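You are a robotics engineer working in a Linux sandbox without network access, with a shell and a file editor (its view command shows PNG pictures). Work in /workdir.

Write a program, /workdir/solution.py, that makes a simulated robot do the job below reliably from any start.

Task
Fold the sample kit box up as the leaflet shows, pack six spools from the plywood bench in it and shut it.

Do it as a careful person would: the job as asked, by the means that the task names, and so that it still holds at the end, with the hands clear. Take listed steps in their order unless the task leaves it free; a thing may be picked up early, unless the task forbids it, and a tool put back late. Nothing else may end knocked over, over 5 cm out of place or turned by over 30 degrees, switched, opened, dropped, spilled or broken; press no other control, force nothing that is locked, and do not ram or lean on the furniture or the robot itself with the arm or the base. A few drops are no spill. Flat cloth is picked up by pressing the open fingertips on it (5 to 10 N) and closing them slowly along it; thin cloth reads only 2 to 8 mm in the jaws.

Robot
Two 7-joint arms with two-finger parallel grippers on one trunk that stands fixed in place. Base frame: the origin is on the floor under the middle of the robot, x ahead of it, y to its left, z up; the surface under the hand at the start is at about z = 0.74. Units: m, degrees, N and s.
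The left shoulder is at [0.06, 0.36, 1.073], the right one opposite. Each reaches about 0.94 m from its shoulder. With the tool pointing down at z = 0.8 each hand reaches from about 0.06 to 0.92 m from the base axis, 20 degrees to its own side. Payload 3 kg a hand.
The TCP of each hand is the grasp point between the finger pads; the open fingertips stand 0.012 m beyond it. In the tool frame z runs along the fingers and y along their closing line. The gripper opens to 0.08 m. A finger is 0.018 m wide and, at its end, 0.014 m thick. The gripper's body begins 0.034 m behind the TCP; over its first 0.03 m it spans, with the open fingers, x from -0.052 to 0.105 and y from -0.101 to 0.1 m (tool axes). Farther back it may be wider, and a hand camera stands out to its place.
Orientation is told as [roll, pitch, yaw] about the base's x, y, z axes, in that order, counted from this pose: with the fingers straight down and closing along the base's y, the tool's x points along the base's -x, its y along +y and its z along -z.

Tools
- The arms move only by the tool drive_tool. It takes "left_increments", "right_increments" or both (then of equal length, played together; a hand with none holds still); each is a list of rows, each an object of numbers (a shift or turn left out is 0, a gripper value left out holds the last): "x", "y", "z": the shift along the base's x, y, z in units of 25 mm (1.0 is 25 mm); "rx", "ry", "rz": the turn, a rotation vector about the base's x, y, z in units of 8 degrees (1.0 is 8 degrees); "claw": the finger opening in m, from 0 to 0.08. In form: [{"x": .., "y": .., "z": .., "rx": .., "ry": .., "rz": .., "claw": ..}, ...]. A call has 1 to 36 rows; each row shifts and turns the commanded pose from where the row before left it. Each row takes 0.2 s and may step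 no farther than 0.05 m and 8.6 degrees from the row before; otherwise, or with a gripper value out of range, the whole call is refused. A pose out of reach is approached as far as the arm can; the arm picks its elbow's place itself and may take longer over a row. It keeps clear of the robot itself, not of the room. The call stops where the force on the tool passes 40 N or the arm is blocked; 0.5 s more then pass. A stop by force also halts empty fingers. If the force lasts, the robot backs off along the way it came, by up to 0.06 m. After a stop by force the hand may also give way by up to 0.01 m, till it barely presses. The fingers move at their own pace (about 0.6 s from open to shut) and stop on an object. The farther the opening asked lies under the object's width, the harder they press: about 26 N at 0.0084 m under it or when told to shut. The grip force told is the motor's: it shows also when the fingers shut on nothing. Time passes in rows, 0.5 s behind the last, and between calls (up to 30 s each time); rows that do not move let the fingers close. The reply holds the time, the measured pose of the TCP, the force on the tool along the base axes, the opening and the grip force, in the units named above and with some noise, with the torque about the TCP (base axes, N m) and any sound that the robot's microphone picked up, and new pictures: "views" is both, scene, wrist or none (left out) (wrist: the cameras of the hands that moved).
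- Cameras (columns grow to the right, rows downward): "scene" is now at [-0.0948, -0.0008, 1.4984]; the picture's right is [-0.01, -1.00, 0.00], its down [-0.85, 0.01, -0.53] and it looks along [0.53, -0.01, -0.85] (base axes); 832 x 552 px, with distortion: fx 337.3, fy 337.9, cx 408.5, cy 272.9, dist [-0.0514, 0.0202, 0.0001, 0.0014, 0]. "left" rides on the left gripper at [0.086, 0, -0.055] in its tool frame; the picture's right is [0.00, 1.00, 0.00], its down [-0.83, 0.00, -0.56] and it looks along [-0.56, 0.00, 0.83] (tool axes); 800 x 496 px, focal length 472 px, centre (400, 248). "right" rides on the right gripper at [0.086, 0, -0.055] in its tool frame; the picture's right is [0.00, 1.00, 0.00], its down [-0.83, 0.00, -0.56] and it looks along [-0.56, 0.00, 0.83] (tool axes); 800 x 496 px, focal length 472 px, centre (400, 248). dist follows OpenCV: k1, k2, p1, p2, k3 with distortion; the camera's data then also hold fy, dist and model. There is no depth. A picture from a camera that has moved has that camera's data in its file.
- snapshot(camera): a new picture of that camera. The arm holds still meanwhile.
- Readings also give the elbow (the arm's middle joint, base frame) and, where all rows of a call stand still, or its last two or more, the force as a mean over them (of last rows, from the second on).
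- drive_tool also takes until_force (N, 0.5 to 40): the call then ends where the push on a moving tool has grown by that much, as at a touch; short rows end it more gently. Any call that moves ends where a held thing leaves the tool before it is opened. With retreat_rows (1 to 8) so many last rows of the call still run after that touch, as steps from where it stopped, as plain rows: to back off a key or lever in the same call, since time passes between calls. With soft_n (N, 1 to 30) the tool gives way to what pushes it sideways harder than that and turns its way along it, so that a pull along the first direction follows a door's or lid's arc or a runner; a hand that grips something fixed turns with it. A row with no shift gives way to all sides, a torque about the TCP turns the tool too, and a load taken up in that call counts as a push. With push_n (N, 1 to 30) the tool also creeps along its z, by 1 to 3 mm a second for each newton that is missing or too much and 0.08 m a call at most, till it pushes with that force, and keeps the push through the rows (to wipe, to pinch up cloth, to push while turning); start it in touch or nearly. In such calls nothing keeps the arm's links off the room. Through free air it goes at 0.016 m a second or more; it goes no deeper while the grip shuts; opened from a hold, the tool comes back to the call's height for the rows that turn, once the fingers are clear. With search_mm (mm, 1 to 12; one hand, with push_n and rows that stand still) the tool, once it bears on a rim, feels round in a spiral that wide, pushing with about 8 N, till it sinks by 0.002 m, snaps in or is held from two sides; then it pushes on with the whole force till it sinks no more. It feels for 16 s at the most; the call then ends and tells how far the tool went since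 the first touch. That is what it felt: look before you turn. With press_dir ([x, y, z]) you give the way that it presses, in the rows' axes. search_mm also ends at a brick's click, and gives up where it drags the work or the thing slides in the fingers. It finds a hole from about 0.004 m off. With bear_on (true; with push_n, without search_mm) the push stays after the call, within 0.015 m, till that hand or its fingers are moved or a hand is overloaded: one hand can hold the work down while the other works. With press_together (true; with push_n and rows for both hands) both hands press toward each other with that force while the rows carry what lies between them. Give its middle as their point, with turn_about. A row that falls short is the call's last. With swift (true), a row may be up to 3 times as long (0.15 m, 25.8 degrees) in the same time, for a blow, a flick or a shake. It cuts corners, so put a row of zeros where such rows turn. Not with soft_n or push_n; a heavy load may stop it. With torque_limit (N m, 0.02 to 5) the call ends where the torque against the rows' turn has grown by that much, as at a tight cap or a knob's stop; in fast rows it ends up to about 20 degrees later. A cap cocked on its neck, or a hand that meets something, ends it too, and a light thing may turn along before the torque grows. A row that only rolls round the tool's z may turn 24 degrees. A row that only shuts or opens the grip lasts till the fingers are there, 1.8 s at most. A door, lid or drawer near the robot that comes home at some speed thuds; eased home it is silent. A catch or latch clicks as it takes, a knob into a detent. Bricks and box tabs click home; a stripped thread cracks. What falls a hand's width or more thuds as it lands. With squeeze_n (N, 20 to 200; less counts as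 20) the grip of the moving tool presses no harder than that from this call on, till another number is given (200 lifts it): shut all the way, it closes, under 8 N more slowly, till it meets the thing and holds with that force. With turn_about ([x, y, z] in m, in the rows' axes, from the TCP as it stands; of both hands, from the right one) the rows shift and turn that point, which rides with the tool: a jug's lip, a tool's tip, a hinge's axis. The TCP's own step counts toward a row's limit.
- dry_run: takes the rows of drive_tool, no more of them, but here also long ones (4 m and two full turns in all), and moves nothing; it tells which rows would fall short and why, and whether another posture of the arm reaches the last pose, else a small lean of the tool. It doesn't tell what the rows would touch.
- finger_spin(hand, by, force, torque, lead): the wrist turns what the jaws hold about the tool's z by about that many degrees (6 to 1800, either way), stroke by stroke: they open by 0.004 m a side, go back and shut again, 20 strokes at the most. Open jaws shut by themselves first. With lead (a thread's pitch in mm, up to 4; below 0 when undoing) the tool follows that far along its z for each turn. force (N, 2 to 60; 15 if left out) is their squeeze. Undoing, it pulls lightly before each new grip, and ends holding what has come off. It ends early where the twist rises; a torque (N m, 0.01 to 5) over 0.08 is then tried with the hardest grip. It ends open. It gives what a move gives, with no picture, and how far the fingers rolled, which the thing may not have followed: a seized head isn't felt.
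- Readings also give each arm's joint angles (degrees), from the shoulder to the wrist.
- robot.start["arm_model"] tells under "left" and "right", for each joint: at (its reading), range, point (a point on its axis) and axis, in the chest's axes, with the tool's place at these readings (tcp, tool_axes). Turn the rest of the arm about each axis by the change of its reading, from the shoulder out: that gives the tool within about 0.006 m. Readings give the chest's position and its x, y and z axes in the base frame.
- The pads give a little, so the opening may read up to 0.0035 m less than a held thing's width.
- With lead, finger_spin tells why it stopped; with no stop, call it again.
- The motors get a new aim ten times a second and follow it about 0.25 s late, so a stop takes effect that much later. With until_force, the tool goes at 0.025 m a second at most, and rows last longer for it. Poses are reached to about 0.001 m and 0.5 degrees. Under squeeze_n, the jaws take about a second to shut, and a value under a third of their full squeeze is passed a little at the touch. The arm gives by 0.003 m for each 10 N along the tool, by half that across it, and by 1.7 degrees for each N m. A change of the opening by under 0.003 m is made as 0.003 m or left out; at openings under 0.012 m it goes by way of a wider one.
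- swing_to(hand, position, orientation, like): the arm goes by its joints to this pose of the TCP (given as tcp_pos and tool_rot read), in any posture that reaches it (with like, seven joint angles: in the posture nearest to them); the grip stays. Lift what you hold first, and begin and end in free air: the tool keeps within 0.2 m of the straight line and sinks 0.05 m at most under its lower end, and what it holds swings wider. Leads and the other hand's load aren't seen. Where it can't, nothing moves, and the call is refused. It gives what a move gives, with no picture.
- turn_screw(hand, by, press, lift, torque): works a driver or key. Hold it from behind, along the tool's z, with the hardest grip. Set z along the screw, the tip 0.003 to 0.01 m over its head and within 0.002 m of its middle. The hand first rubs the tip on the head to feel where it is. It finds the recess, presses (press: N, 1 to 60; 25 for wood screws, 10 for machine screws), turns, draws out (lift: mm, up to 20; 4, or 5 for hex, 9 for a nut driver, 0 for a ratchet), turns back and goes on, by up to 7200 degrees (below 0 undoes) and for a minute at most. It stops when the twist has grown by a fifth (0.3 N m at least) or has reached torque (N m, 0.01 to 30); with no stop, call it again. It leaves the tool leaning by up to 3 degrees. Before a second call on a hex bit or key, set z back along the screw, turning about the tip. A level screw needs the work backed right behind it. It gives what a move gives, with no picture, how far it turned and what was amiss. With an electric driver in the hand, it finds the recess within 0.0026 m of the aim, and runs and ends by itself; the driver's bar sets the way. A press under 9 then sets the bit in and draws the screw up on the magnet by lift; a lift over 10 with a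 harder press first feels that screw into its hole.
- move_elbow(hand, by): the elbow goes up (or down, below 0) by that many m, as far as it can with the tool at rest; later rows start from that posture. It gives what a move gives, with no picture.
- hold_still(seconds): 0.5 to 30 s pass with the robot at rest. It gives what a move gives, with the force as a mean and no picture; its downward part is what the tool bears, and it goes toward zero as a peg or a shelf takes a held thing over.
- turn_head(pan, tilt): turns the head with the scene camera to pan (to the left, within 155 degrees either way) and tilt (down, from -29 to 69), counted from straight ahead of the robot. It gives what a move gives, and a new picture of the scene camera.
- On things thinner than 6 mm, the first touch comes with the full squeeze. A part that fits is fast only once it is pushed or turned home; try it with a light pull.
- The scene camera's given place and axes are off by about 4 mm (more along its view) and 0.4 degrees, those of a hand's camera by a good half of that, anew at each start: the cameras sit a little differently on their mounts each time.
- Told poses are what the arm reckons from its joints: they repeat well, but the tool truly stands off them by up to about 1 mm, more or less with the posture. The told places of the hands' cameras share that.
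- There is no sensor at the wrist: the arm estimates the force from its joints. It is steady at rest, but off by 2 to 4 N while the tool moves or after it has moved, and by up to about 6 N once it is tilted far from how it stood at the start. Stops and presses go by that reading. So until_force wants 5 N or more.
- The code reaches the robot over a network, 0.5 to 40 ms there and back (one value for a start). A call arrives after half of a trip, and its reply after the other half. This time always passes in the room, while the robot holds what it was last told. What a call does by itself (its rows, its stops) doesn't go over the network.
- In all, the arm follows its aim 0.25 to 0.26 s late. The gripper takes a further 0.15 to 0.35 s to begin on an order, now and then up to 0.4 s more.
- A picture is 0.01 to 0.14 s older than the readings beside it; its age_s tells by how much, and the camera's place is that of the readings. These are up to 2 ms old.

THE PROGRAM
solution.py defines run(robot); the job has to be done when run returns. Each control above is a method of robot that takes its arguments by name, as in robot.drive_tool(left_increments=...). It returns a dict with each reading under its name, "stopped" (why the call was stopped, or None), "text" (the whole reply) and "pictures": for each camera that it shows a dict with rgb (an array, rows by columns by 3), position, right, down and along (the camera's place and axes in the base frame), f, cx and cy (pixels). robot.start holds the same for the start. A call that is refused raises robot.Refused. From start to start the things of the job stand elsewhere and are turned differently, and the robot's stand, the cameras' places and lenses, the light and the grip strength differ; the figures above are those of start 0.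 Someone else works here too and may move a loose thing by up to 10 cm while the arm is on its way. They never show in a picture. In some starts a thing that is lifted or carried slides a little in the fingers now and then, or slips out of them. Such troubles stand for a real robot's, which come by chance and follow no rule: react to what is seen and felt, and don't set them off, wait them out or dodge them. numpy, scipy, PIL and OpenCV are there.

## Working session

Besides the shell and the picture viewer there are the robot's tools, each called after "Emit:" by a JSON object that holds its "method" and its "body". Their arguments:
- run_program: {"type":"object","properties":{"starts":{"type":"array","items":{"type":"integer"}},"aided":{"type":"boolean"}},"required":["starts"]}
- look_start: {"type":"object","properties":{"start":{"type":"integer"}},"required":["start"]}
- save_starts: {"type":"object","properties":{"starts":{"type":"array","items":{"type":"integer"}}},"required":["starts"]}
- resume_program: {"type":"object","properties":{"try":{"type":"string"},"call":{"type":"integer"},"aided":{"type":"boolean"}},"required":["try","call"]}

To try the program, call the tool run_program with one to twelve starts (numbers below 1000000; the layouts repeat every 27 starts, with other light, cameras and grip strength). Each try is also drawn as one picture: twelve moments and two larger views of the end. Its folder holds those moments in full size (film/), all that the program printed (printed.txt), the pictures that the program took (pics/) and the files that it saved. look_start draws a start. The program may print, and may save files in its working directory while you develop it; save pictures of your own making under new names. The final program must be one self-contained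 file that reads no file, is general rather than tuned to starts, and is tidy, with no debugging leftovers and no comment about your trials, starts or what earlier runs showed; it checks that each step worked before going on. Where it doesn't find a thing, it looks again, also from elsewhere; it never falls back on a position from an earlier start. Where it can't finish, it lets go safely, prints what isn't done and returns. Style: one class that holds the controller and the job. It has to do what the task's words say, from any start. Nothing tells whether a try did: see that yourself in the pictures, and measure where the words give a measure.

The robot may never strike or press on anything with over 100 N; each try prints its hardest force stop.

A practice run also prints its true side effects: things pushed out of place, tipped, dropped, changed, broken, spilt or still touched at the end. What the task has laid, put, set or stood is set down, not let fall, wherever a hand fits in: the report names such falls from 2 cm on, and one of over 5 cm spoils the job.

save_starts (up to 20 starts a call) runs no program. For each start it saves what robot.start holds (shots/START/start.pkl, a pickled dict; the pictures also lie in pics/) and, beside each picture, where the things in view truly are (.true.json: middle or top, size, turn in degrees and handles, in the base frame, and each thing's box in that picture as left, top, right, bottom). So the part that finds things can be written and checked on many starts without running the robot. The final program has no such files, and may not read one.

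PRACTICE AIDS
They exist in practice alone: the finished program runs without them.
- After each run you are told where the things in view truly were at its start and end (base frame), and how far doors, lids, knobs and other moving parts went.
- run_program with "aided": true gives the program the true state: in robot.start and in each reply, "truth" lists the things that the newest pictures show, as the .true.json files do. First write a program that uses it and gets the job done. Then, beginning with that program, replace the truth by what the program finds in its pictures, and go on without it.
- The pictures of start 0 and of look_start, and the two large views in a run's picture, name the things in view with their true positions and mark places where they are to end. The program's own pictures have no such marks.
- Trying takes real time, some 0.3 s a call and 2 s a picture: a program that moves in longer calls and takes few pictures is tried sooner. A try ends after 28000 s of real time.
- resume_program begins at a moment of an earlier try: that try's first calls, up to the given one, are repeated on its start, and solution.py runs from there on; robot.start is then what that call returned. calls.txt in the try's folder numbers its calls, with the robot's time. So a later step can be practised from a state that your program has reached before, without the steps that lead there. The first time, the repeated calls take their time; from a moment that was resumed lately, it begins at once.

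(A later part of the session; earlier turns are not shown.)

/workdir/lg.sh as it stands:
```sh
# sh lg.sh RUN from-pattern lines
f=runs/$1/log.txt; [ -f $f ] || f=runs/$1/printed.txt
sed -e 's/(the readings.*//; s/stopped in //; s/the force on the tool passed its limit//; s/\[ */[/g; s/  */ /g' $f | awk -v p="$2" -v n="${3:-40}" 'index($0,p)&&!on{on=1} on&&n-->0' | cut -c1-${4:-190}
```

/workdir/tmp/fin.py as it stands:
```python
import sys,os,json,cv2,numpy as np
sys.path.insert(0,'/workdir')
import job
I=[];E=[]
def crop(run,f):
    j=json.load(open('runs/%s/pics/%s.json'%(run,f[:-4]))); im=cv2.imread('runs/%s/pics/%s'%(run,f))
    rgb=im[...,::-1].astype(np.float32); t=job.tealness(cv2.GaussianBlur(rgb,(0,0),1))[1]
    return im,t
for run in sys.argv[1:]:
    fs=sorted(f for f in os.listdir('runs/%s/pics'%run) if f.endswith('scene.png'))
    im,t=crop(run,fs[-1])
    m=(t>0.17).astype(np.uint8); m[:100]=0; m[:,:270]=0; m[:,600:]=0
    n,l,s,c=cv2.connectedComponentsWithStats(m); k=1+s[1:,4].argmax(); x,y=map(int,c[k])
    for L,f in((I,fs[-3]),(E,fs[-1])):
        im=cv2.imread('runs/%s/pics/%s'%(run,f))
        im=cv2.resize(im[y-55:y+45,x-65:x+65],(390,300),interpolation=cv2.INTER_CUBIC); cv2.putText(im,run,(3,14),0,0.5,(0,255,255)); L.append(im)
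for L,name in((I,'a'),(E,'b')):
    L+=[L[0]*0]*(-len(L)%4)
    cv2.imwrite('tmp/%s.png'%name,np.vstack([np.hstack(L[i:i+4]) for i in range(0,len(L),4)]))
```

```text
start 418: the program ran to its end; ended at 893 s after 496 calls; force stops 7, the hardest at 44 N; side effects: none; picture: runs/070_start418/film.png
truly, at the start (base frame, m): sample kit box middle [0.495, 0.022, 0.741], turned -109.0 degrees; spool middle [0.642, -0.217, 0.752], turned 0.0 degrees; sample kit box inside top [0.497, 0.021, 0.743], turned -109.0 degrees; spool middle [0.482, -0.186, 0.752], turned 14.0 degrees; spool middle [0.398, 0.217, 0.752], turned -102.0 degrees; spool middle [0.509, -0.294, 0.752], turned -12.0 degrees; spool middle [0.475, 0.294, 0.752], turned -44.0 degrees; spool middle [0.554, 0.24, 0.752], turned -38.0 degrees; sample kit box left side middle [0.532, 0.132, 0.741], turned to 0.0 degrees (shut 90.0, open 0.0); sample kit box left front ear middle [0.442, 0.162, 0.741], turned to -0.0 degrees (shut 90.0, open 0.0); sample kit box left back ear middle [0.62, 0.102, 0.741], turned to 0.0 degrees (shut 90.0, open 0.0); sample kit box right lid wing middle [0.636, -0.137, 0.741], turned to 0.0 degrees (shut 90.0, open 0.0); sample kit box right back ear middle [0.546, -0.117, 0.741], turned to 0.0 degrees (shut 90.0, open 0.0); sample kit box right side middle [0.459, -0.088, 0.741], turned to 0.0 degrees (shut 90.0, open 0.0); sample kit box left lid wing middle [0.703, 0.064, 0.741], turned to 0.0 degrees (shut 90.0, open 0.0); sample kit box lid middle [0.667, -0.036, 0.741], turned to -0.0 degrees (shut 90.0, open 0.0)
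truly, at the end (base frame, m): sample kit box middle [0.458, 0.028, 0.741], turned -111.0 degrees; sample kit box inside top [0.46, 0.027, 0.743], turned -111.0 degrees; sample kit box left side middle [0.493, 0.115, 0.763], turned to 89.5 degrees (shut 90.0, open 0.0); sample kit box right back ear middle [0.497, -0.062, 0.763], turned to 89.3 degrees (shut 90.0, open 0.0); sample kit box left lid wing middle [0.495, 0.107, 0.766], turned to 98.0 degrees (shut 90.0, open 0.0); sample kit box left front ear middle [0.419, 0.115, 0.763], turned to 89.5 degrees (shut 90.0, open 0.0); sample kit box right lid wing middle [0.431, -0.055, 0.766], turned to 97.0 degrees (shut 90.0, open 0.0); sample kit box right side middle [0.424, -0.06, 0.763], turned to 89.5 degrees (shut 90.0, open 0.0); sample kit box wall top middle [0.394, 0.053, 0.785], turned to 82.7 degrees (shut 90.0, open 0.0); sample kit box back wall middle [0.526, 0.001, 0.763], turned to 87.4 degrees (shut 90.0, open 0.0); sample kit box lid middle [0.465, 0.025, 0.782], turned to 94.8 degrees (shut 90.0, open 0.0); sample kit box inner wall middle [0.398, 0.051, 0.764], turned to 96.2 degrees (shut 90.0, open 0.0); sample kit box front wall middle [0.391, 0.054, 0.763], turned to 89.4 degrees (shut 90.0, open 0.0); sample kit box lid flap middle [0.402, 0.05, 0.762], turned to 84.8 degrees (shut 90.0, open 0.0)
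truly, parts that move: sample kit box left side turns from 90 (shut) to 0 (open) degrees: 0 at the start, 0 to 146.5 on the way, 89.5 at the end; sample kit box left front ear turns from 90 (shut) to 0 (open) degrees: -0 at the start, -27.9 to 149.8 on the way, 89.5 at the end; sample kit box left back ear turns from 90 (shut) to 0 (open) degrees: 0 at the start, -27.9 to 149.8 on the way, 89.3 at the end; sample kit box right lid wing turns from 90 (shut) to 0 (open) degrees: 0 at the start, -0.3 to 165.2 on the way, 97 at the end; sample kit box right back ear turns from 90 (shut) to 0 (open) degrees: 0 at the start, -12.4 to 150.7 on the way, 89.3 at the end; sample kit box right side turns from 90 (shut) to 0 (open) degrees: 0 at the start, 0 to 145.9 on the way, 89.5 at the end; sample kit box left lid wing turns from 90 (shut) to 0 (open) degrees: 0 at the start, 0 to 167.3 on the way, 98 at the end; sample kit box lid turns from 90 (shut) to 0 (open) degrees: -0 at the start, -0.4 to 94.8 on the way, 94.8 at the end
rolling the front in: stopped in row 1 (left hand): the force on the tool passed its limit at 40 N 
While backing off: stopped in row 1 (left hand): the force on the tool passed its limit at 40 N 
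rolling the front in: stopped in row 2 (left hand): the force on the tool passed its limit at 44 N 
While carrying a spool: stopped in row 6 (left hand): the held thing left the tool; the commanded pose is now the measured one
packing spool 1: the spool has slipped out of the grip
The box is folded, packed and shut.
end call 496 t893 cpu97

start 411: the program ran to its end; ended at 892 s after 491 calls; force stops 2, the hardest at 40 N; side effects: none; picture: runs/070_start411/film.png
truly, at the start (base frame, m): sample kit box middle [0.375, 0.012, 0.741], turned -75.0 degrees; spool middle [0.268, 0.187, 0.752], turned -70.0 degrees; sample kit box inside top [0.376, 0.012, 0.743], turned -75.0 degrees; spool middle [0.361, 0.208, 0.752], turned -94.0 degrees; spool middle [0.519, -0.243, 0.752], turned 64.0 degrees; spool middle [0.441, -0.331, 0.752], turned 44.0 degrees; spool middle [0.443, 0.193, 0.752], turned -44.0 degrees; spool middle [0.265, -0.224, 0.752], turned -49.0 degrees; sample kit box left lid wing middle [0.525, 0.161, 0.741], turned to 0.0 degrees (shut 90.0, open 0.0); sample kit box lid flap middle [0.631, 0.08, 0.741], turned to 0.0 degrees (shut 90.0, open 0.0); sample kit box lid middle [0.55, 0.058, 0.741], turned to 0.0 degrees (shut 90.0, open 0.0); sample kit box left back ear middle [0.435, 0.147, 0.741], turned to 0.0 degrees (shut 90.0, open 0.0); sample kit box back wall middle [0.465, 0.036, 0.741], turned to -0.0 degrees (shut 90.0, open 0.0); sample kit box right back ear middle [0.494, -0.076, 0.741], turned to 0.0 degrees (shut 90.0, open 0.0); sample kit box right lid wing middle [0.58, -0.043, 0.741], turned to 0.0 degrees (shut 90.0, open 0.0); box leaflet middle [0.789, -0.03, 0.873], turned -90.0 degrees
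truly, at the end (base frame, m): sample kit box middle [0.344, -0.008, 0.741], turned -75.0 degrees; sample kit box inside top [0.346, -0.008, 0.743], turned -75.0 degrees; sample kit box left back ear middle [0.393, 0.076, 0.763], turned to 89.3 degrees (shut 90.0, open 0.0); sample kit box right side middle [0.368, -0.099, 0.763], turned to 89.6 degrees (shut 90.0, open 0.0); sample kit box right lid wing middle [0.371, -0.092, 0.766], turned to 96.3 degrees (shut 90.0, open 0.0); sample kit box left lid wing middle [0.327, 0.078, 0.766], turned to 96.5 degrees (shut 90.0, open 0.0); sample kit box left side middle [0.32, 0.083, 0.763], turned to 89.6 degrees (shut 90.0, open 0.0); sample kit box back wall middle [0.415, 0.01, 0.763], turned to 87.2 degrees (shut 90.0, open 0.0); sample kit box lid middle [0.351, -0.007, 0.782], turned to 95.1 degrees (shut 90.0, open 0.0); sample kit box wall top middle [0.278, -0.026, 0.785], turned to 83.9 degrees (shut 90.0, open 0.0); sample kit box lid flap middle [0.286, -0.024, 0.762], turned to 84.5 degrees (shut 90.0, open 0.0); sample kit box inner wall middle [0.282, -0.025, 0.764], turned to 95.1 degrees (shut 90.0, open 0.0); sample kit box front wall middle [0.275, -0.027, 0.763], turned to 89.3 degrees (shut 90.0, open 0.0); box leaflet middle [0.789, -0.03, 0.873], turned -90.0 degrees
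truly, parts that move: sample kit box left lid wing turns from 90 (shut) to 0 (open) degrees: 0 at the start, 0 to 163.3 on the way, 96.5 at the end; sample kit box lid flap turns from 90 (shut) to 0 (open) degrees: 0 at the start, 0 to 117.2 on the way, 84.5 at the end; sample kit box lid turns from 90 (shut) to 0 (open) degrees: 0 at the start, -0.3 to 95.1 on the way, 95.1 at the end; sample kit box left back ear turns from 90 (shut) to 0 (open) degrees: 0 at the start, -32.4 to 149.4 on the way, 89.3 at the end; sample kit box back wall turns from 90 (shut) to 0 (open) degrees: -0 at the start, -1.2 to 90.6 on the way, 87.2 at the end; sample kit box right back ear turns from 90 (shut) to 0 (open) degrees: 0 at the start, -27.9 to 149.4 on the way, 89.4 at the end; sample kit box right lid wing turns from 90 (shut) to 0 (open) degrees: 0 at the start, 0 to 163.1 on the way, 96.3 at the end; sample kit box right side turns from 90 (shut) to 0 (open) degrees: 0 at the start, 0 to 146.4 on the way, 89.6 at the end
rolling the front in: stopped in row 2 (right hand): the force on the tool passed its limit at 40 N 
packing spool 6: no spool was seen that a hand has room to take
The box is folded, packed and shut.
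end call 491 t892 cpu109

start 417: the program ran to its end; ended at 879 s after 481 calls; force stops 0; side effects: none; picture: runs/070_start417/film.png
truly, at the start (base frame, m): sample kit box middle [0.428, -0.055, 0.741], turned -103.0 degrees; spool middle [0.351, -0.272, 0.752], turned -44.0 degrees; sample kit box inside top [0.429, -0.055, 0.743], turned -103.0 degrees; spool middle [0.476, 0.142, 0.752], turned -7.0 degrees; spool middle [0.315, 0.191, 0.752], turned -100.0 degrees; spool middle [0.385, 0.12, 0.752], turned -107.0 degrees; spool middle [0.544, -0.298, 0.752], turned 9.0 degrees; spool middle [0.496, -0.373, 0.752], turned 3.0 degrees; sample kit box left back ear middle [0.543, 0.038, 0.741], turned to 0.0 degrees (shut 90.0, open 0.0); sample kit box left lid wing middle [0.63, 0.008, 0.741], turned to 0.0 degrees (shut 90.0, open 0.0); sample kit box left side middle [0.453, 0.058, 0.741], turned to 0.0 degrees (shut 90.0, open 0.0); sample kit box right lid wing middle [0.584, -0.198, 0.741], turned to 0.0 degrees (shut 90.0, open 0.0); sample kit box lid middle [0.605, -0.094, 0.741], turned to 0.0 degrees (shut 90.0, open 0.0); sample kit box back wall middle [0.519, -0.075, 0.741], turned to -0.0 degrees (shut 90.0, open 0.0); sample kit box right back ear middle [0.493, -0.188, 0.741], turned to 0.0 degrees (shut 90.0, open 0.0); box leaflet middle [0.839, -0.08, 0.873], turned -90.0 degrees
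truly, at the end (base frame, m): sample kit box middle [0.408, -0.057, 0.741], turned -100.0 degrees; sample kit box inside top [0.41, -0.058, 0.743], turned -100.0 degrees; sample kit box left side middle [0.424, 0.035, 0.763], turned to 89.5 degrees (shut 90.0, open 0.0); sample kit box left lid wing middle [0.428, 0.028, 0.766], turned to 95.8 degrees (shut 90.0, open 0.0); sample kit box right back ear middle [0.463, -0.138, 0.763], turned to 89.4 degrees (shut 90.0, open 0.0); sample kit box right lid wing middle [0.397, -0.145, 0.766], turned to 95.8 degrees (shut 90.0, open 0.0); sample kit box right side middle [0.391, -0.15, 0.763], turned to 89.5 degrees (shut 90.0, open 0.0); sample kit box back wall middle [0.479, -0.07, 0.763], turned to 87.6 degrees (shut 90.0, open 0.0); sample kit box lid middle [0.415, -0.059, 0.782], turned to 94.5 degrees (shut 90.0, open 0.0); sample kit box wall top middle [0.34, -0.045, 0.785], turned to 79.6 degrees (shut 90.0, open 0.0); sample kit box inner wall middle [0.344, -0.046, 0.765], turned to 99.3 degrees (shut 90.0, open 0.0); sample kit box lid flap middle [0.349, -0.047, 0.762], turned to 85.2 degrees (shut 90.0, open 0.0); sample kit box front wall middle [0.337, -0.045, 0.763], turned to 89.4 degrees (shut 90.0, open 0.0)
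truly, parts that move: sample kit box left back ear turns from 90 (shut) to 0 (open) degrees: 0 at the start, -27.9 to 149.4 on the way, 89.4 at the end; sample kit box left lid wing turns from 90 (shut) to 0 (open) degrees: 0 at the start, 0 to 165.3 on the way, 95.8 at the end; sample kit box left side turns from 90 (shut) to 0 (open) degrees: 0 at the start, 0 to 146.5 on the way, 89.5 at the end; sample kit box right lid wing turns from 90 (shut) to 0 (open) degrees: 0 at the start, 0 to 163.9 on the way, 95.8 at the end; sample kit box lid turns from 90 (shut) to 0 (open) degrees: 0 at the start, -0.4 to 94.5 on the way, 94.5 at the end; sample kit box back wall turns from 90 (shut) to 0 (open) degrees: -0 at the start, -0.6 to 90.6 on the way, 87.6 at the end; sample kit box right back ear turns from 90 (shut) to 0 (open) degrees: 0 at the start, -13.2 to 149.9 on the way, 89.4 at the end; sample kit box right side turns from 90 (shut) to 0 (open) degrees: 0 at the start, 0 to 146.7 on the way, 89.5 at the end
rolling the front in: the inner wall's tabs did not click home
The box is folded, packed and shut.
end call 481 t878 cpu76

start 423: the program ran to its end; ended at 813 s after 437 calls; force stops 2, the hardest at 40 N; side effects: none; picture: runs/070_start423/film.png
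truly, at the start (base frame, m): sample kit box middle [0.391, -0.028, 0.741], turned -102.0 degrees; spool middle [0.258, -0.327, 0.752], turned 18.0 degrees; sample kit box inside top [0.392, -0.028, 0.743], turned -102.0 degrees; spool middle [0.459, 0.286, 0.752], turned -91.0 degrees; spool middle [0.421, 0.213, 0.752], turned -33.0 degrees; spool middle [0.266, 0.153, 0.752], turned -53.0 degrees; spool middle [0.538, -0.249, 0.752], turned 51.0 degrees; spool middle [0.252, -0.222, 0.752], turned -10.0 degrees; sample kit box right lid wing middle [0.548, -0.17, 0.741], turned to 0.0 degrees (shut 90.0, open 0.0); sample kit box right back ear middle [0.457, -0.16, 0.741], turned to 0.0 degrees (shut 90.0, open 0.0); sample kit box left lid wing middle [0.593, 0.037, 0.741], turned to 0.0 degrees (shut 90.0, open 0.0); sample kit box lid flap middle [0.649, -0.084, 0.741], turned to 0.0 degrees (shut 90.0, open 0.0); box leaflet middle [0.786, -0.031, 0.873], turned -89.0 degrees; sample kit box lid middle [0.568, -0.066, 0.741], turned to 0.0 degrees (shut 90.0, open 0.0); sample kit box left back ear middle [0.506, 0.066, 0.741], turned to 0.0 degrees (shut 90.0, open 0.0); sample kit box back wall middle [0.482, -0.047, 0.741], turned to -0.0 degrees (shut 90.0, open 0.0)
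truly, at the end (base frame, m): sample kit box middle [0.379, -0.026, 0.741], turned -104.0 degrees; sample kit box inside top [0.38, -0.027, 0.743], turned -104.0 degrees; sample kit box right back ear middle [0.428, -0.111, 0.763], turned to 89.3 degrees (shut 90.0, open 0.0); sample kit box left side middle [0.402, 0.065, 0.763], turned to 89.7 degrees (shut 90.0, open 0.0); sample kit box left lid wing middle [0.405, 0.057, 0.765], turned to 98.2 degrees (shut 90.0, open 0.0); sample kit box right lid wing middle [0.362, -0.112, 0.765], turned to 97.4 degrees (shut 90.0, open 0.0); sample kit box right side middle [0.356, -0.118, 0.763], turned to 89.7 degrees (shut 90.0, open 0.0); sample kit box back wall middle [0.449, -0.044, 0.763], turned to 87.4 degrees (shut 90.0, open 0.0); sample kit box lid middle [0.386, -0.028, 0.781], turned to 95.4 degrees (shut 90.0, open 0.0); sample kit box wall top middle [0.312, -0.01, 0.785], turned to 85.1 degrees (shut 90.0, open 0.0); sample kit box inner wall middle [0.316, -0.011, 0.764], turned to 93.9 degrees (shut 90.0, open 0.0); sample kit box lid flap middle [0.32, -0.012, 0.761], turned to 84.1 degrees (shut 90.0, open 0.0); sample kit box front wall middle [0.309, -0.009, 0.763], turned to 89.3 degrees (shut 90.0, open 0.0); box leaflet middle [0.786, -0.031, 0.873], turned -89.0 degrees
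truly, parts that move: sample kit box right lid wing turns from 90 (shut) to 0 (open) degrees: 0 at the start, -0.2 to 165.9 on the way, 97.4 at the end; sample kit box right back ear turns from 90 (shut) to 0 (open) degrees: 0 at the start, -15.8 to 149.9 on the way, 89.3 at the end; sample kit box left lid wing turns from 90 (shut) to 0 (open) degrees: 0 at the start, 0 to 167.8 on the way, 98.2 at the end; sample kit box lid flap turns from 90 (shut) to 0 (open) degrees: 0 at the start, 0 to 114.3 on the way, 84.1 at the end; sample kit box lid turns from 90 (shut) to 0 (open) degrees: 0 at the start, -1.5 to 95.4 on the way, 95.4 at the end; sample kit box left back ear turns from 90 (shut) to 0 (open) degrees: 0 at the start, -18.1 to 149.9 on the way, 89.3 at the end; sample kit box back wall turns from 90 (shut) to 0 (open) degrees: -0 at the start, -0.8 to 90.6 on the way, 87.4 at the end; sample kit box left side turns from 90 (shut) to 0 (open) degrees: 0 at the start, 0 to 149.2 on the way, 89.7 at the end
The box is folded, packed and shut.
end call 437 t812 cpu82

start 424: the program ran to its end; ended at 934 s after 504 calls; force stops 2, the hardest at 40 N; side effects: none; picture: runs/070_start424/film.png
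truly, at the start (base frame, m): sample kit box middle [0.468, 0.022, 0.741], turned -105.0 degrees; spool middle [0.414, -0.192, 0.752], turned -33.0 degrees; sample kit box inside top [0.47, 0.021, 0.743], turned -105.0 degrees; spool middle [0.33, 0.231, 0.752], turned -65.0 degrees; spool middle [0.543, 0.224, 0.752], turned -24.0 degrees; spool middle [0.577, -0.19, 0.752], turned 62.0 degrees; spool middle [0.446, 0.284, 0.752], turned -44.0 degrees; spool middle [0.518, -0.284, 0.752], turned -11.0 degrees; sample kit box left side middle [0.498, 0.134, 0.741], turned to 0.0 degrees (shut 90.0, open 0.0); sample kit box left back ear middle [0.587, 0.11, 0.741], turned to 0.0 degrees (shut 90.0, open 0.0); sample kit box left front ear middle [0.405, 0.158, 0.741], turned to -0.0 degrees (shut 90.0, open 0.0); sample kit box back wall middle [0.558, -0.002, 0.741], turned to -0.0 degrees (shut 90.0, open 0.0); sample kit box left lid wing middle [0.673, 0.077, 0.741], turned to 0.0 degrees (shut 90.0, open 0.0); sample kit box front wall middle [0.378, 0.046, 0.741], turned to -0.0 degrees (shut 90.0, open 0.0); sample kit box wall top middle [0.354, 0.052, 0.741], turned to -0.0 degrees (shut 90.0, open 0.0); sample kit box inner wall middle [0.33, 0.058, 0.741], turned to 0.0 degrees (shut 90.0, open 0.0)
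truly, at the end (base frame, m): sample kit box middle [0.397, 0.042, 0.741], turned -101.0 degrees; sample kit box inside top [0.399, 0.042, 0.743], turned -101.0 degrees; sample kit box left side middle [0.415, 0.135, 0.763], turned to 89.6 degrees (shut 90.0, open 0.0); sample kit box left lid wing middle [0.419, 0.128, 0.765], turned to 93.9 degrees (shut 90.0, open 0.0); sample kit box right back ear middle [0.451, -0.039, 0.763], turned to 89.4 degrees (shut 90.0, open 0.0); sample kit box right lid wing middle [0.385, -0.044, 0.766], turned to 98.3 degrees (shut 90.0, open 0.0); sample kit box right side middle [0.379, -0.05, 0.763], turned to 90.4 degrees (shut 90.0, open 0.0); sample kit box back wall middle [0.468, 0.028, 0.763], turned to 87.3 degrees (shut 90.0, open 0.0); sample kit box lid middle [0.404, 0.041, 0.782], turned to 95.2 degrees (shut 90.0, open 0.0); sample kit box wall top middle [0.33, 0.056, 0.785], turned to 86.9 degrees (shut 90.0, open 0.0); sample kit box inner wall middle [0.334, 0.055, 0.764], turned to 92.1 degrees (shut 90.0, open 0.0); sample kit box lid flap middle [0.338, 0.054, 0.762], turned to 84.4 degrees (shut 90.0, open 0.0); sample kit box front wall middle [0.327, 0.057, 0.763], turned to 89.3 degrees (shut 90.0, open 0.0)
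truly, parts that move: sample kit box left side turns from 90 (shut) to 0 (open) degrees: 0 at the start, 0 to 146.4 on the way, 89.6 at the end; sample kit box left back ear turns from 90 (shut) to 0 (open) degrees: 0 at the start, -27.9 to 150.1 on the way, 89.4 at the end; sample kit box left front ear turns from 90 (shut) to 0 (open) degrees: -0 at the start, -27.9 to 150.2 on the way, 89.5 at the end; sample kit box back wall turns from 90 (shut) to 0 (open) degrees: -0 at the start, -0.6 to 90.6 on the way, 87.3 at the end; sample kit box left lid wing turns from 90 (shut) to 0 (open) degrees: 0 at the start, 0 to 161.1 on the way, 93.9 at the end; sample kit box front wall turns from 90 (shut) to 0 (open) degrees: -0 at the start, -0 to 90.9 on the way, 89.3 at the end; sample kit box wall top turns from 90 (shut) to 0 (open) degrees: -0 at the start, -0 to 98.2 on the way, 86.9 at the end; sample kit box inner wall turns from 90 (shut) to 0 (open) degrees: 0 at the start, -0.3 to 110.7 on the way, 92.1 at the end
The box is folded, packed and shut.
end call 504 t934 cpu94

start 407: the program ran to its end; ended at 851 s after 464 calls; force stops 0; side effects: none; picture: runs/070_start407/film.png
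truly, at the start (base frame, m): sample kit box middle [0.486, -0.128, 0.741], turned -74.0 degrees; spool middle [0.405, 0.046, 0.752], turned -55.0 degrees; sample kit box inside top [0.488, -0.128, 0.743], turned -74.0 degrees; spool middle [0.599, -0.39, 0.752], turned 5.0 degrees; spool middle [0.465, -0.332, 0.752], turned 2.0 degrees; spool middle [0.395, -0.403, 0.752], turned -10.0 degrees; spool middle [0.484, 0.163, 0.752], turned -40.0 degrees; spool middle [0.57, 0.106, 0.752], turned -58.0 degrees; sample kit box left back ear middle [0.543, 0.008, 0.741], turned to 0.0 degrees (shut 90.0, open 0.0); sample kit box left side middle [0.454, -0.017, 0.741], turned to 0.0 degrees (shut 90.0, open 0.0); sample kit box left lid wing middle [0.633, 0.025, 0.741], turned to 0.0 degrees (shut 90.0, open 0.0); sample kit box left front ear middle [0.363, -0.044, 0.741], turned to -0.0 degrees (shut 90.0, open 0.0); sample kit box back wall middle [0.576, -0.102, 0.741], turned to -0.0 degrees (shut 90.0, open 0.0); sample kit box right side middle [0.519, -0.239, 0.741], turned to 0.0 degrees (shut 90.0, open 0.0); sample kit box lid middle [0.66, -0.078, 0.741], turned to -0.0 degrees (shut 90.0, open 0.0); sample kit box front wall middle [0.397, -0.155, 0.741], turned to -0.0 degrees (shut 90.0, open 0.0)
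truly, at the end (base frame, m): sample kit box middle [0.461, -0.14, 0.741], turned -79.0 degrees; sample kit box inside top [0.463, -0.14, 0.743], turned -79.0 degrees; sample kit box right side middle [0.479, -0.232, 0.763], turned to 89.6 degrees (shut 90.0, open 0.0); sample kit box left side middle [0.443, -0.048, 0.763], turned to 89.6 degrees (shut 90.0, open 0.0); sample kit box right lid wing middle [0.483, -0.226, 0.765], turned to 93.1 degrees (shut 90.0, open 0.0); sample kit box left lid wing middle [0.449, -0.052, 0.765], turned to 93.3 degrees (shut 90.0, open 0.0); sample kit box wall top middle [0.394, -0.153, 0.785], turned to 86.6 degrees (shut 90.0, open 0.0); sample kit box lid middle [0.468, -0.139, 0.782], turned to 95.2 degrees (shut 90.0, open 0.0); sample kit box back wall middle [0.532, -0.126, 0.763], turned to 87.2 degrees (shut 90.0, open 0.0); sample kit box inner wall middle [0.397, -0.153, 0.764], turned to 92.4 degrees (shut 90.0, open 0.0); sample kit box front wall middle [0.39, -0.154, 0.763], turned to 89.3 degrees (shut 90.0, open 0.0); sample kit box lid flap middle [0.402, -0.152, 0.762], turned to 84.3 degrees (shut 90.0, open 0.0)
truly, parts that move: sample kit box left back ear turns from 90 (shut) to 0 (open) degrees: 0 at the start, -12.4 to 149.9 on the way, 89.3 at the end; sample kit box left side turns from 90 (shut) to 0 (open) degrees: 0 at the start, 0 to 146.3 on the way, 89.6 at the end; sample kit box left lid wing turns from 90 (shut) to 0 (open) degrees: 0 at the start, 0 to 160 on the way, 93.3 at the end; sample kit box left front ear turns from 90 (shut) to 0 (open) degrees: -0 at the start, -27.9 to 149.9 on the way, 89.5 at the end; sample kit box back wall turns from 90 (shut) to 0 (open) degrees: -0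 at the start, -0.6 to 90.6 on the way, 87.2 at the end; sample kit box right side turns from 90 (shut) to 0 (open) degrees: 0 at the start, 0 to 146.5 on the way, 89.6 at the end; sample kit box lid turns from 90 (shut) to 0 (open) degrees: -0 at the start, -0.4 to 95.2 on the way, 95.2 at the end; sample kit box front wall turns from 90 (shut) to 0 (open) degrees: -0 at the start, -0 to 90.9 on the way, 89.3 at the end
rolling the front in: the front slipped off the finger
The box is folded, packed and shut.
end call 464 t851 cpu91

start 427: the program ran to its end; ended at 870 s after 465 calls; force stops 3, the hardest at 40 N; side effects: none; picture: runs/070_start427/film.png
truly, at the start (base frame, m): sample kit box middle [0.409, -0.092, 0.742], turned -77.0 degrees; spool middle [0.386, 0.25, 0.752], turned -87.0 degrees; sample kit box inside top [0.411, -0.091, 0.743], turned -77.0 degrees; spool middle [0.302, 0.147, 0.752], turned -94.0 degrees; spool middle [0.324, -0.322, 0.752], turned 3.0 degrees; spool middle [0.406, -0.341, 0.752], turned 64.0 degrees; spool middle [0.483, -0.382, 0.752], turned 41.0 degrees; spool middle [0.578, 0.098, 0.752], turned -48.0 degrees; sample kit box left back ear middle [0.473, 0.042, 0.742], turned to 0.0 degrees (shut 90.0, open 0.0); sample kit box left lid wing middle [0.564, 0.053, 0.741], turned to 0.0 degrees (shut 90.0, open 0.0); sample kit box left side middle [0.383, 0.021, 0.742], turned to 0.0 degrees (shut 90.0, open 0.0); sample kit box back wall middle [0.5, -0.07, 0.742], turned to -0.0 degrees (shut 90.0, open 0.0); sample kit box lid middle [0.586, -0.05, 0.741], turned to 0.0 degrees (shut 90.0, open 0.0); sample kit box left front ear middle [0.29, -0.001, 0.741], turned to 0.0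 degrees (shut 90.0, open 0.0); sample kit box lid flap middle [0.667, -0.031, 0.741], turned to 0.0 degrees (shut 90.0, open 0.0); sample kit box front wall middle [0.319, -0.113, 0.741], turned to 0.0 degrees (shut 90.0, open 0.0)
truly, at the end (base frame, m): sample kit box middle [0.374, -0.089, 0.741], turned -75.0 degrees; sample kit box inside top [0.376, -0.088, 0.743], turned -75.0 degrees; sample kit box left back ear middle [0.422, -0.004, 0.763], turned to 89.3 degrees (shut 90.0, open 0.0); sample kit box right side middle [0.399, -0.18, 0.763], turned to 89.8 degrees (shut 90.0, open 0.0); sample kit box right lid wing middle [0.402, -0.172, 0.766], turned to 98.2 degrees (shut 90.0, open 0.0); sample kit box left lid wing middle [0.356, -0.001, 0.766], turned to 91.4 degrees (shut 90.0, open 0.0); sample kit box left side middle [0.35, 0.002, 0.763], turned to 89.5 degrees (shut 90.0, open 0.0); sample kit box back wall middle [0.444, -0.07, 0.763], turned to 87.4 degrees (shut 90.0, open 0.0); sample kit box lid middle [0.381, -0.087, 0.782], turned to 94.9 degrees (shut 90.0, open 0.0); sample kit box wall top middle [0.308, -0.106, 0.784], turned to 91.6 degrees (shut 90.0, open 0.0); sample kit box lid flap middle [0.316, -0.104, 0.762], turned to 84.7 degrees (shut 90.0, open 0.0); sample kit box inner wall middle [0.312, -0.105, 0.763], turned to 87.4 degrees (shut 90.0, open 0.0); sample kit box front wall middle [0.305, -0.107, 0.763], turned to 89.3 degrees (shut 90.0, open 0.0)
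truly, parts that move: sample kit box left back ear turns from 90 (shut) to 0 (open) degrees: 0 at the start, -13.3 to 150.1 on the way, 89.3 at the end; sample kit box left lid wing turns from 90 (shut) to 0 (open) degrees: 0 at the start, -0.3 to 160.6 on the way, 91.4 at the end; sample kit box left side turns from 90 (shut) to 0 (open) degrees: 0 at the start, 0 to 146.7 on the way, 89.5 at the end; sample kit box back wall turns from 90 (shut) to 0 (open) degrees: -0 at the start, -1.3 to 90.6 on the way, 87.4 at the end; sample kit box lid turns from 90 (shut) to 0 (open) degrees: 0 at the start, -1.2 to 94.9 on the way, 94.9 at the end; sample kit box left front ear turns from 90 (shut) to 0 (open) degrees: 0 at the start, -28.8 to 149.6 on the way, 89.5 at the end; sample kit box lid flap turns from 90 (shut) to 0 (open) degrees: 0 at the start, 0 to 110.9 on the way, 84.7 at the end; sample kit box front wall turns from 90 (shut) to 0 (open) degrees: 0 at the start, 0 to 91.1 on the way, 89.3 at the end
The box is folded, packed and shut.
end call 465 t870 cpu90

start 416: the program ran to its end; ended at 867 s after 465 calls; force stops 0; side effects: none; picture: runs/070_start416/film.png
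truly, at the start (base frame, m): sample kit box middle [0.38, -0.089, 0.741], turned -79.0 degrees; spool middle [0.323, -0.329, 0.752], turned -16.0 degrees; sample kit box inside top [0.381, -0.088, 0.743], turned -79.0 degrees; spool middle [0.505, 0.114, 0.752], turned -91.0 degrees; spool middle [0.409, 0.124, 0.752], turned -16.0 degrees; spool middle [0.415, -0.452, 0.752], turned 4.0 degrees; spool middle [0.282, 0.12, 0.752], turned -99.0 degrees; spool middle [0.479, -0.369, 0.752], turned 42.0 degrees; sample kit box left lid wing middle [0.54, 0.05, 0.741], turned to 0.0 degrees (shut 90.0, open 0.0); sample kit box lid middle [0.557, -0.054, 0.741], turned to 0.0 degrees (shut 90.0, open 0.0); sample kit box right back ear middle [0.492, -0.184, 0.741], turned to 0.0 degrees (shut 90.0, open 0.0); sample kit box left back ear middle [0.448, 0.042, 0.741], turned to 0.0 degrees (shut 90.0, open 0.0); sample kit box lid flap middle [0.639, -0.038, 0.741], turned to 0.0 degrees (shut 90.0, open 0.0); sample kit box back wall middle [0.471, -0.071, 0.741], turned to -0.0 degrees (shut 90.0, open 0.0); sample kit box right side middle [0.402, -0.202, 0.741], turned to 0.0 degrees (shut 90.0, open 0.0); sample kit box right lid wing middle [0.58, -0.157, 0.741], turned to 0.0 degrees (shut 90.0, open 0.0)
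truly, at the end (base frame, m): sample kit box middle [0.357, -0.131, 0.741], turned -75.0 degrees; sample kit box inside top [0.359, -0.131, 0.743], turned -75.0 degrees; sample kit box left back ear middle [0.405, -0.046, 0.763], turned to 89.4 degrees (shut 90.0, open 0.0); sample kit box right side middle [0.382, -0.222, 0.763], turned to 89.5 degrees (shut 90.0, open 0.0); sample kit box right lid wing middle [0.385, -0.215, 0.766], turned to 95.6 degrees (shut 90.0, open 0.0); sample kit box left lid wing middle [0.339, -0.045, 0.766], turned to 95.9 degrees (shut 90.0, open 0.0); sample kit box left side middle [0.333, -0.04, 0.763], turned to 89.5 degrees (shut 90.0, open 0.0); sample kit box back wall middle [0.427, -0.112, 0.763], turned to 87.6 degrees (shut 90.0, open 0.0); sample kit box lid middle [0.364, -0.129, 0.782], turned to 94.6 degrees (shut 90.0, open 0.0); sample kit box wall top middle [0.291, -0.149, 0.785], turned to 89.1 degrees (shut 90.0, open 0.0); sample kit box lid flap middle [0.299, -0.147, 0.762], turned to 85.1 degrees (shut 90.0, open 0.0); sample kit box inner wall middle [0.295, -0.148, 0.764], turned to 90.0 degrees (shut 90.0, open 0.0); sample kit box front wall middle [0.288, -0.15, 0.763], turned to 89.3 degrees (shut 90.0, open 0.0); box leaflet middle [0.784, -0.102, 0.873], turned -90.0 degrees
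truly, parts that move: sample kit box left lid wing turns from 90 (shut) to 0 (open) degrees: 0 at the start, 0 to 164.8 on the way, 95.9 at the end; sample kit box lid turns from 90 (shut) to 0 (open) degrees: 0 at the start, -1.7 to 94.6 on the way, 94.6 at the end; sample kit box right back ear turns from 90 (shut) to 0 (open) degrees: 0 at the start, -39.5 to 149.3 on the way, 89.4 at the end; sample kit box left back ear turns from 90 (shut) to 0 (open) degrees: 0 at the start, -13.5 to 149.7 on the way, 89.4 at the end; sample kit box lid flap turns from 90 (shut) to 0 (open) degrees: 0 at the start, 0 to 113.3 on the way, 85.1 at the end; sample kit box back wall turns from 90 (shut) to 0 (open) degrees: -0 at the start, -0.4 to 90.6 on the way, 87.6 at the end; sample kit box right side turns from 90 (shut) to 0 (open) degrees: 0 at the start, 0 to 149.2 on the way, 89.5 at the end; sample kit box right lid wing turns from 90 (shut) to 0 (open) degrees: 0 at the start, 0 to 164 on the way, 95.6 at the end
packing spool 6: the spool is not in the grip
The box is folded, packed and shut.
end call 465 t866 cpu88

start 412: the program ran to its end; ended at 747 s after 404 calls; force stops 0; side effects: none; picture: runs/070_start412/film.png
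truly, at the start (base frame, m): sample kit box middle [0.576, 0.013, 0.741], turned -85.0 degrees; spool middle [0.598, -0.302, 0.752], turned 30.0 degrees; sample kit box inside top [0.578, 0.013, 0.743], turned -85.0 degrees; spool middle [0.505, -0.229, 0.752], turned -19.0 degrees; spool middle [0.631, -0.2, 0.752], turned 38.0 degrees; spool middle [0.501, 0.255, 0.752], turned -96.0 degrees; spool middle [0.667, 0.229, 0.752], turned -35.0 degrees; spool middle [0.643, 0.309, 0.752], turned -46.0 degrees; sample kit box left front ear middle [0.471, 0.12, 0.741], turned to -0.0 degrees (shut 90.0, open 0.0); sample kit box left side middle [0.566, 0.128, 0.741], turned to 0.0 degrees (shut 90.0, open 0.0); sample kit box right side middle [0.585, -0.103, 0.741], turned to 0.0 degrees (shut 90.0, open 0.0); sample kit box right front ear middle [0.49, -0.11, 0.741], turned to -0.0 degrees (shut 90.0, open 0.0); sample kit box right back ear middle [0.678, -0.095, 0.741], turned to 0.0 degrees (shut 90.0, open 0.0); sample kit box left back ear middle [0.659, 0.135, 0.741], turned to 0.0 degrees (shut 90.0, open 0.0); sample kit box front wall middle [0.483, 0.005, 0.741], turned to -0.0 degrees (shut 90.0, open 0.0); sample kit box wall top middle [0.458, 0.003, 0.741], turned to -0.0 degrees (shut 90.0, open 0.0)
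truly, at the end (base frame, m): sample kit box middle [0.582, 0.019, 0.741], turned -87.0 degrees; sample kit box right side middle [0.587, -0.075, 0.763], turned to 89.6 degrees (shut 90.0, open 0.0); sample kit box left side middle [0.576, 0.113, 0.763], turned to 89.6 degrees (shut 90.0, open 0.0); sample kit box right lid wing middle [0.592, -0.069, 0.765], turned to 91.9 degrees (shut 90.0, open 0.0); sample kit box left lid wing middle [0.581, 0.108, 0.765], turned to 93.0 degrees (shut 90.0, open 0.0); sample kit box lid middle [0.589, 0.02, 0.781], turned to 95.3 degrees (shut 90.0, open 0.0); sample kit box wall top middle [0.513, 0.015, 0.785], turned to 89.6 degrees (shut 90.0, open 0.0); sample kit box inner wall middle [0.517, 0.016, 0.763], turned to 89.4 degrees (shut 90.0, open 0.0); sample kit box back wall middle [0.654, 0.024, 0.763], turned to 87.3 degrees (shut 90.0, open 0.0); sample kit box lid flap middle [0.521, 0.016, 0.761], turned to 84.3 degrees (shut 90.0, open 0.0); sample kit box front wall middle [0.51, 0.015, 0.763], turned to 89.3 degrees (shut 90.0, open 0.0)
truly, parts that move: sample kit box left front ear turns from 90 (shut) to 0 (open) degrees: -0 at the start, -27.9 to 149.8 on the way, 89.5 at the end; sample kit box left side turns from 90 (shut) to 0 (open) degrees: 0 at the start, 0 to 146.5 on the way, 89.6 at the end; sample kit box right side turns from 90 (shut) to 0 (open) degrees: 0 at the start, 0 to 146.5 on the way, 89.6 at the end; sample kit box right front ear turns from 90 (shut) to 0 (open) degrees: -0 at the start, -27.9 to 149.6 on the way, 89.5 at the end; sample kit box right back ear turns from 90 (shut) to 0 (open) degrees: 0 at the start, -13 to 149.2 on the way, 89.3 at the end; sample kit box left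 back ear turns from 90 (shut) to 0 (open) degrees: 0 at the start, -12.8 to 149.6 on the way, 89.3 at the end; sample kit box front wall turns from 90 (shut) to 0 (open) degrees: -0 at the start, -0 to 90.9 on the way, 89.3 at the end; sample kit box wall top turns from 90 (shut) to 0 (open) degrees: -0 at the start, -0 to 98 on the way, 89.6 at the end
The box is folded, packed and shut.
end call 404 t747 cpu73
```

```bash
cd /workdir; python3 tmp/fin.py $(ls runs | grep ^070); sh lg.sh 070_start417 "== rolling" 62 150
```

```text
== rolling the front in (call 139, t242)
 roll_front['left', 0] merits[17]
142 t250 L[-182.5 49.8 79.6] F[-3 0 2] o0.0 R[49.8 -7.4 69.1] F[-1 -1 -2] o29.7 
 fit@145 ok 267/295 [430. -54.9 740.7 -12.7]
146 t256 L[-181.6 49.2 -0.2] F[-4 -2 8] o0.0 R[50.5 -7.1 6. ] F[-7 -5 22] o29.7 
147 t257 L[-181.4 49.5 -0. ] F[-1 -2 1] o0.0 (r F[-7 -5 23]) 
148 t258 L[-178.5 50.5 -0.3] F[-5 0 2] o0.0 (r F[-7 -4 22]) 
149 t260 L[-178.2 50.3 -0.3] F[-8 0 3] o0.0 (r F[-6 -4 22]) 
150 t266 L[-123.9 50.3 81.9] F[-6 -1 6] o0.0 (r F[-1 -5 21]) 
151 t268 L[-181.1 49.8 20.6] F[0 -2 0] o0.0 (r F[-2 -5 22]) 
 fit@154 ok***** 157/192 [433.7 -56.6 740.7 -12.5] FW=19(?)[21/21]
155 t276 L[-62.5 50.1 49.4] F[-6 0 9] o39.2 (r F[0 -4 20]) 
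156 t279 L[-62.6 50.3 42.1] F[-1 -1 21] o24.6 (r F[1 -3 19]) 
157 t281 L[-58.5 49.8 39. ] F[-3 -1 7] o35.9 (r F[0 -3 19]) 
158 t284 L[-61.3 49.9 12.5] F[2 -2 6] o26.7 (r F[1 -3 19]) 
159 t286 L[-66.9 50.3 11.6] F[-14 3 7] o9.2 (r F[5 -2 18]) 
160 t290 L[-67.3 50. 9. ] F[-2 1 25] o9.2 (r F[5 -2 18]) 
161 t294 L[-67.3 49.1 3.8] F[-3 -4 17] o9.2 (r F[4 -2 19]) 
162 t296 L[-67.7 49.1 57.4] F[-2 -1 0] o26.2 (r F[3 -2 18]) 
163 t300 L[-62.7 44.1 49. ] F[3 -2 20] o0.0 (r F[3 -2 19]) 
164 t302 L[-61.7 44.2 48.1] F[3 -2 24] o0.0 (r F[3 -1 19]) 
165 t303 L[-66.3 114.3 73.3] F[0 -2 2] o0.0 (r F[2 -3 20]) 
166 t304 R[50.1 -6. 8.3] F[-1 -1 -1] o29.7 
167 t305 R[50.5 -5.7 90.2] F[-1 -1 -1] o29.7 
rolling the front in: the inner wall's tabs did not click home
168 t309 R[74.1 -5.5 136.2] F[-1 -2 -3] o39.7 
169 t313 L[-66.8 123.9 123.7] F[0 -1 2] o10.0 
170 t314 L[-20.1 250.4 238.9] F[-1 -2 1] o10.0 R[83.4 -235.7 239.4] F[-1 -1 -4] o39.7 
174 t320 L[-18.7 252.5 237.4] F[-1 -3 3] o79.9 R[89.7 -235. 238.1] F[-1 -1 -1] o79.7 
 fit@177 ok** 1242/1351 [433.5 -55.8 740.7 -13. ] FW=43(?)[78/86] TOP=41(?)[90/92] IN=62(?)[132/145]
 roll_front['left', 1] merits[17]
181 t329 L[-76.7 50.1 88.5] F[-1 1 1] o79.9 R[50. -8.4 68.1] F[-1 0 -3] o29.7 
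 fit@184 ok 430/506 [433.5 -55.5 740.7 -13.1]
185 t333 L[-76.5 50.2 19.2] F[0 -1 2] o79.9 R[50.4 -7.7 6. ] F[-6 -5 20] o29.7 
186 t339 L[-53.3 50.5 36.6] F[-3 -1 1] o42.7 (r F[-1 -2 18]) 
187 t342 L[-62.2 50. 12.1] F[2 0 3] o28.1 (r F[-1 -1 17]) 
188 t344 L[-64.4 50.1 11.6] F[-8 0 3] o8.9 (r F[1 -2 17]) 
189 t348 L[-64.3 50. 9.9] F[-6 0 26] o9.2 (r F[1 -1 16]) 
190 t352 L[-64.4 49.2 3.9] F[-2 -4 13] o9.2 (r F[1 -1 17]) 
191 t354 L[-64.9 49.8 57.6] F[-1 0 0] o26.2 (r F[1 -2 17]) 
192 t357 L[-63.7 45.3 47.7] F[-4 -1 18] o0.0 (r F[1 -1 17]) heard: click, click 
193 t359 L[-63.5 45.2 47.3] F[-6 0 30] o0.0 (r F[1 -1 17]) 
194 t360 L[-65.3 115.5 73.4] F[0 -3 0] o0.0 (r F[1 -2 17]) 
195 t362 R[54.7 -7.3 9. ] F[-1 0 -2] o29.7 
196 t363 R[53.6 -7.4 90.4] F[-2 -1 -2] o29.7 
197 t365 L[-20. 248.4 238.5] F[0 0 2] o0.0 R[86.5 -235.7 239.6] F[0 0 -2] o29.7 
201 t370 L[-20.9 251.3 238.1] F[-2 -1 1] o79.4 R[92.4 -235.6 238.2] F[-2 -2 -2] o79.9 
 fit@204 ok 1082/1128 [437.4 -57.8 740.7 -13.8] FW=89(?)[157/163]
== raising the back wall (call 204, t370)
 raise_back['right'] merits[25]
207 t379 L[-68.3 10.3 79.3] F[-1 0 1] o29.4 R[175.2 -170. 127.2] F[-3 0 -3] o0.0 
 fit@210 ok 482/521 [436.7 -57.8 740.7 -13.8]
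211 t383 L[-68.5 10.3 19.5] F[-2 -2 1] o9.2 R[174.8 -170.4 67.4] F[-2 0 -2] o0.0 
212 t385 L[-75.9 10.3 20.3] F[-2 0 2] o9.2 
213 t386 R[175.6 -110.8 68.4] F[0 1 -3] o0.0 
214 t388 L[-67.1 9.9 20.2] F[-2 -3 10] o9.5 R[152.3 -109.8 82.3] F[0 1 -6] o0.0 
215 t390 (l F[-4 -1 10]) R[73.9 -106.5 95.7] F[1 -2 -4] o0.0 
216 t394 wait (l F[-5 -1 10]) 
217 t396 (l F[-1 -1 7]) R[174.5 -169.6 67.8] F[-2 1 -3] o0.0 
218 t399 L[-67.8 10.1 89.5] F[-2 -1 0] o30.2 R[175.3 -170.6 117.5] F[-3 2 -2] o0.0 
219 t401 L[-27.4 248.9 238.6] F[0 -1 1] o30.2 R[96.8 -223.8 245.8] F[-3 1 -3] o0.0 
221 t405 L[-26.5 250.7 238.2] F[-1 -1 1] o79.9 R[92. -234.7 238. ] F[0 0 -1] o79.9 
```

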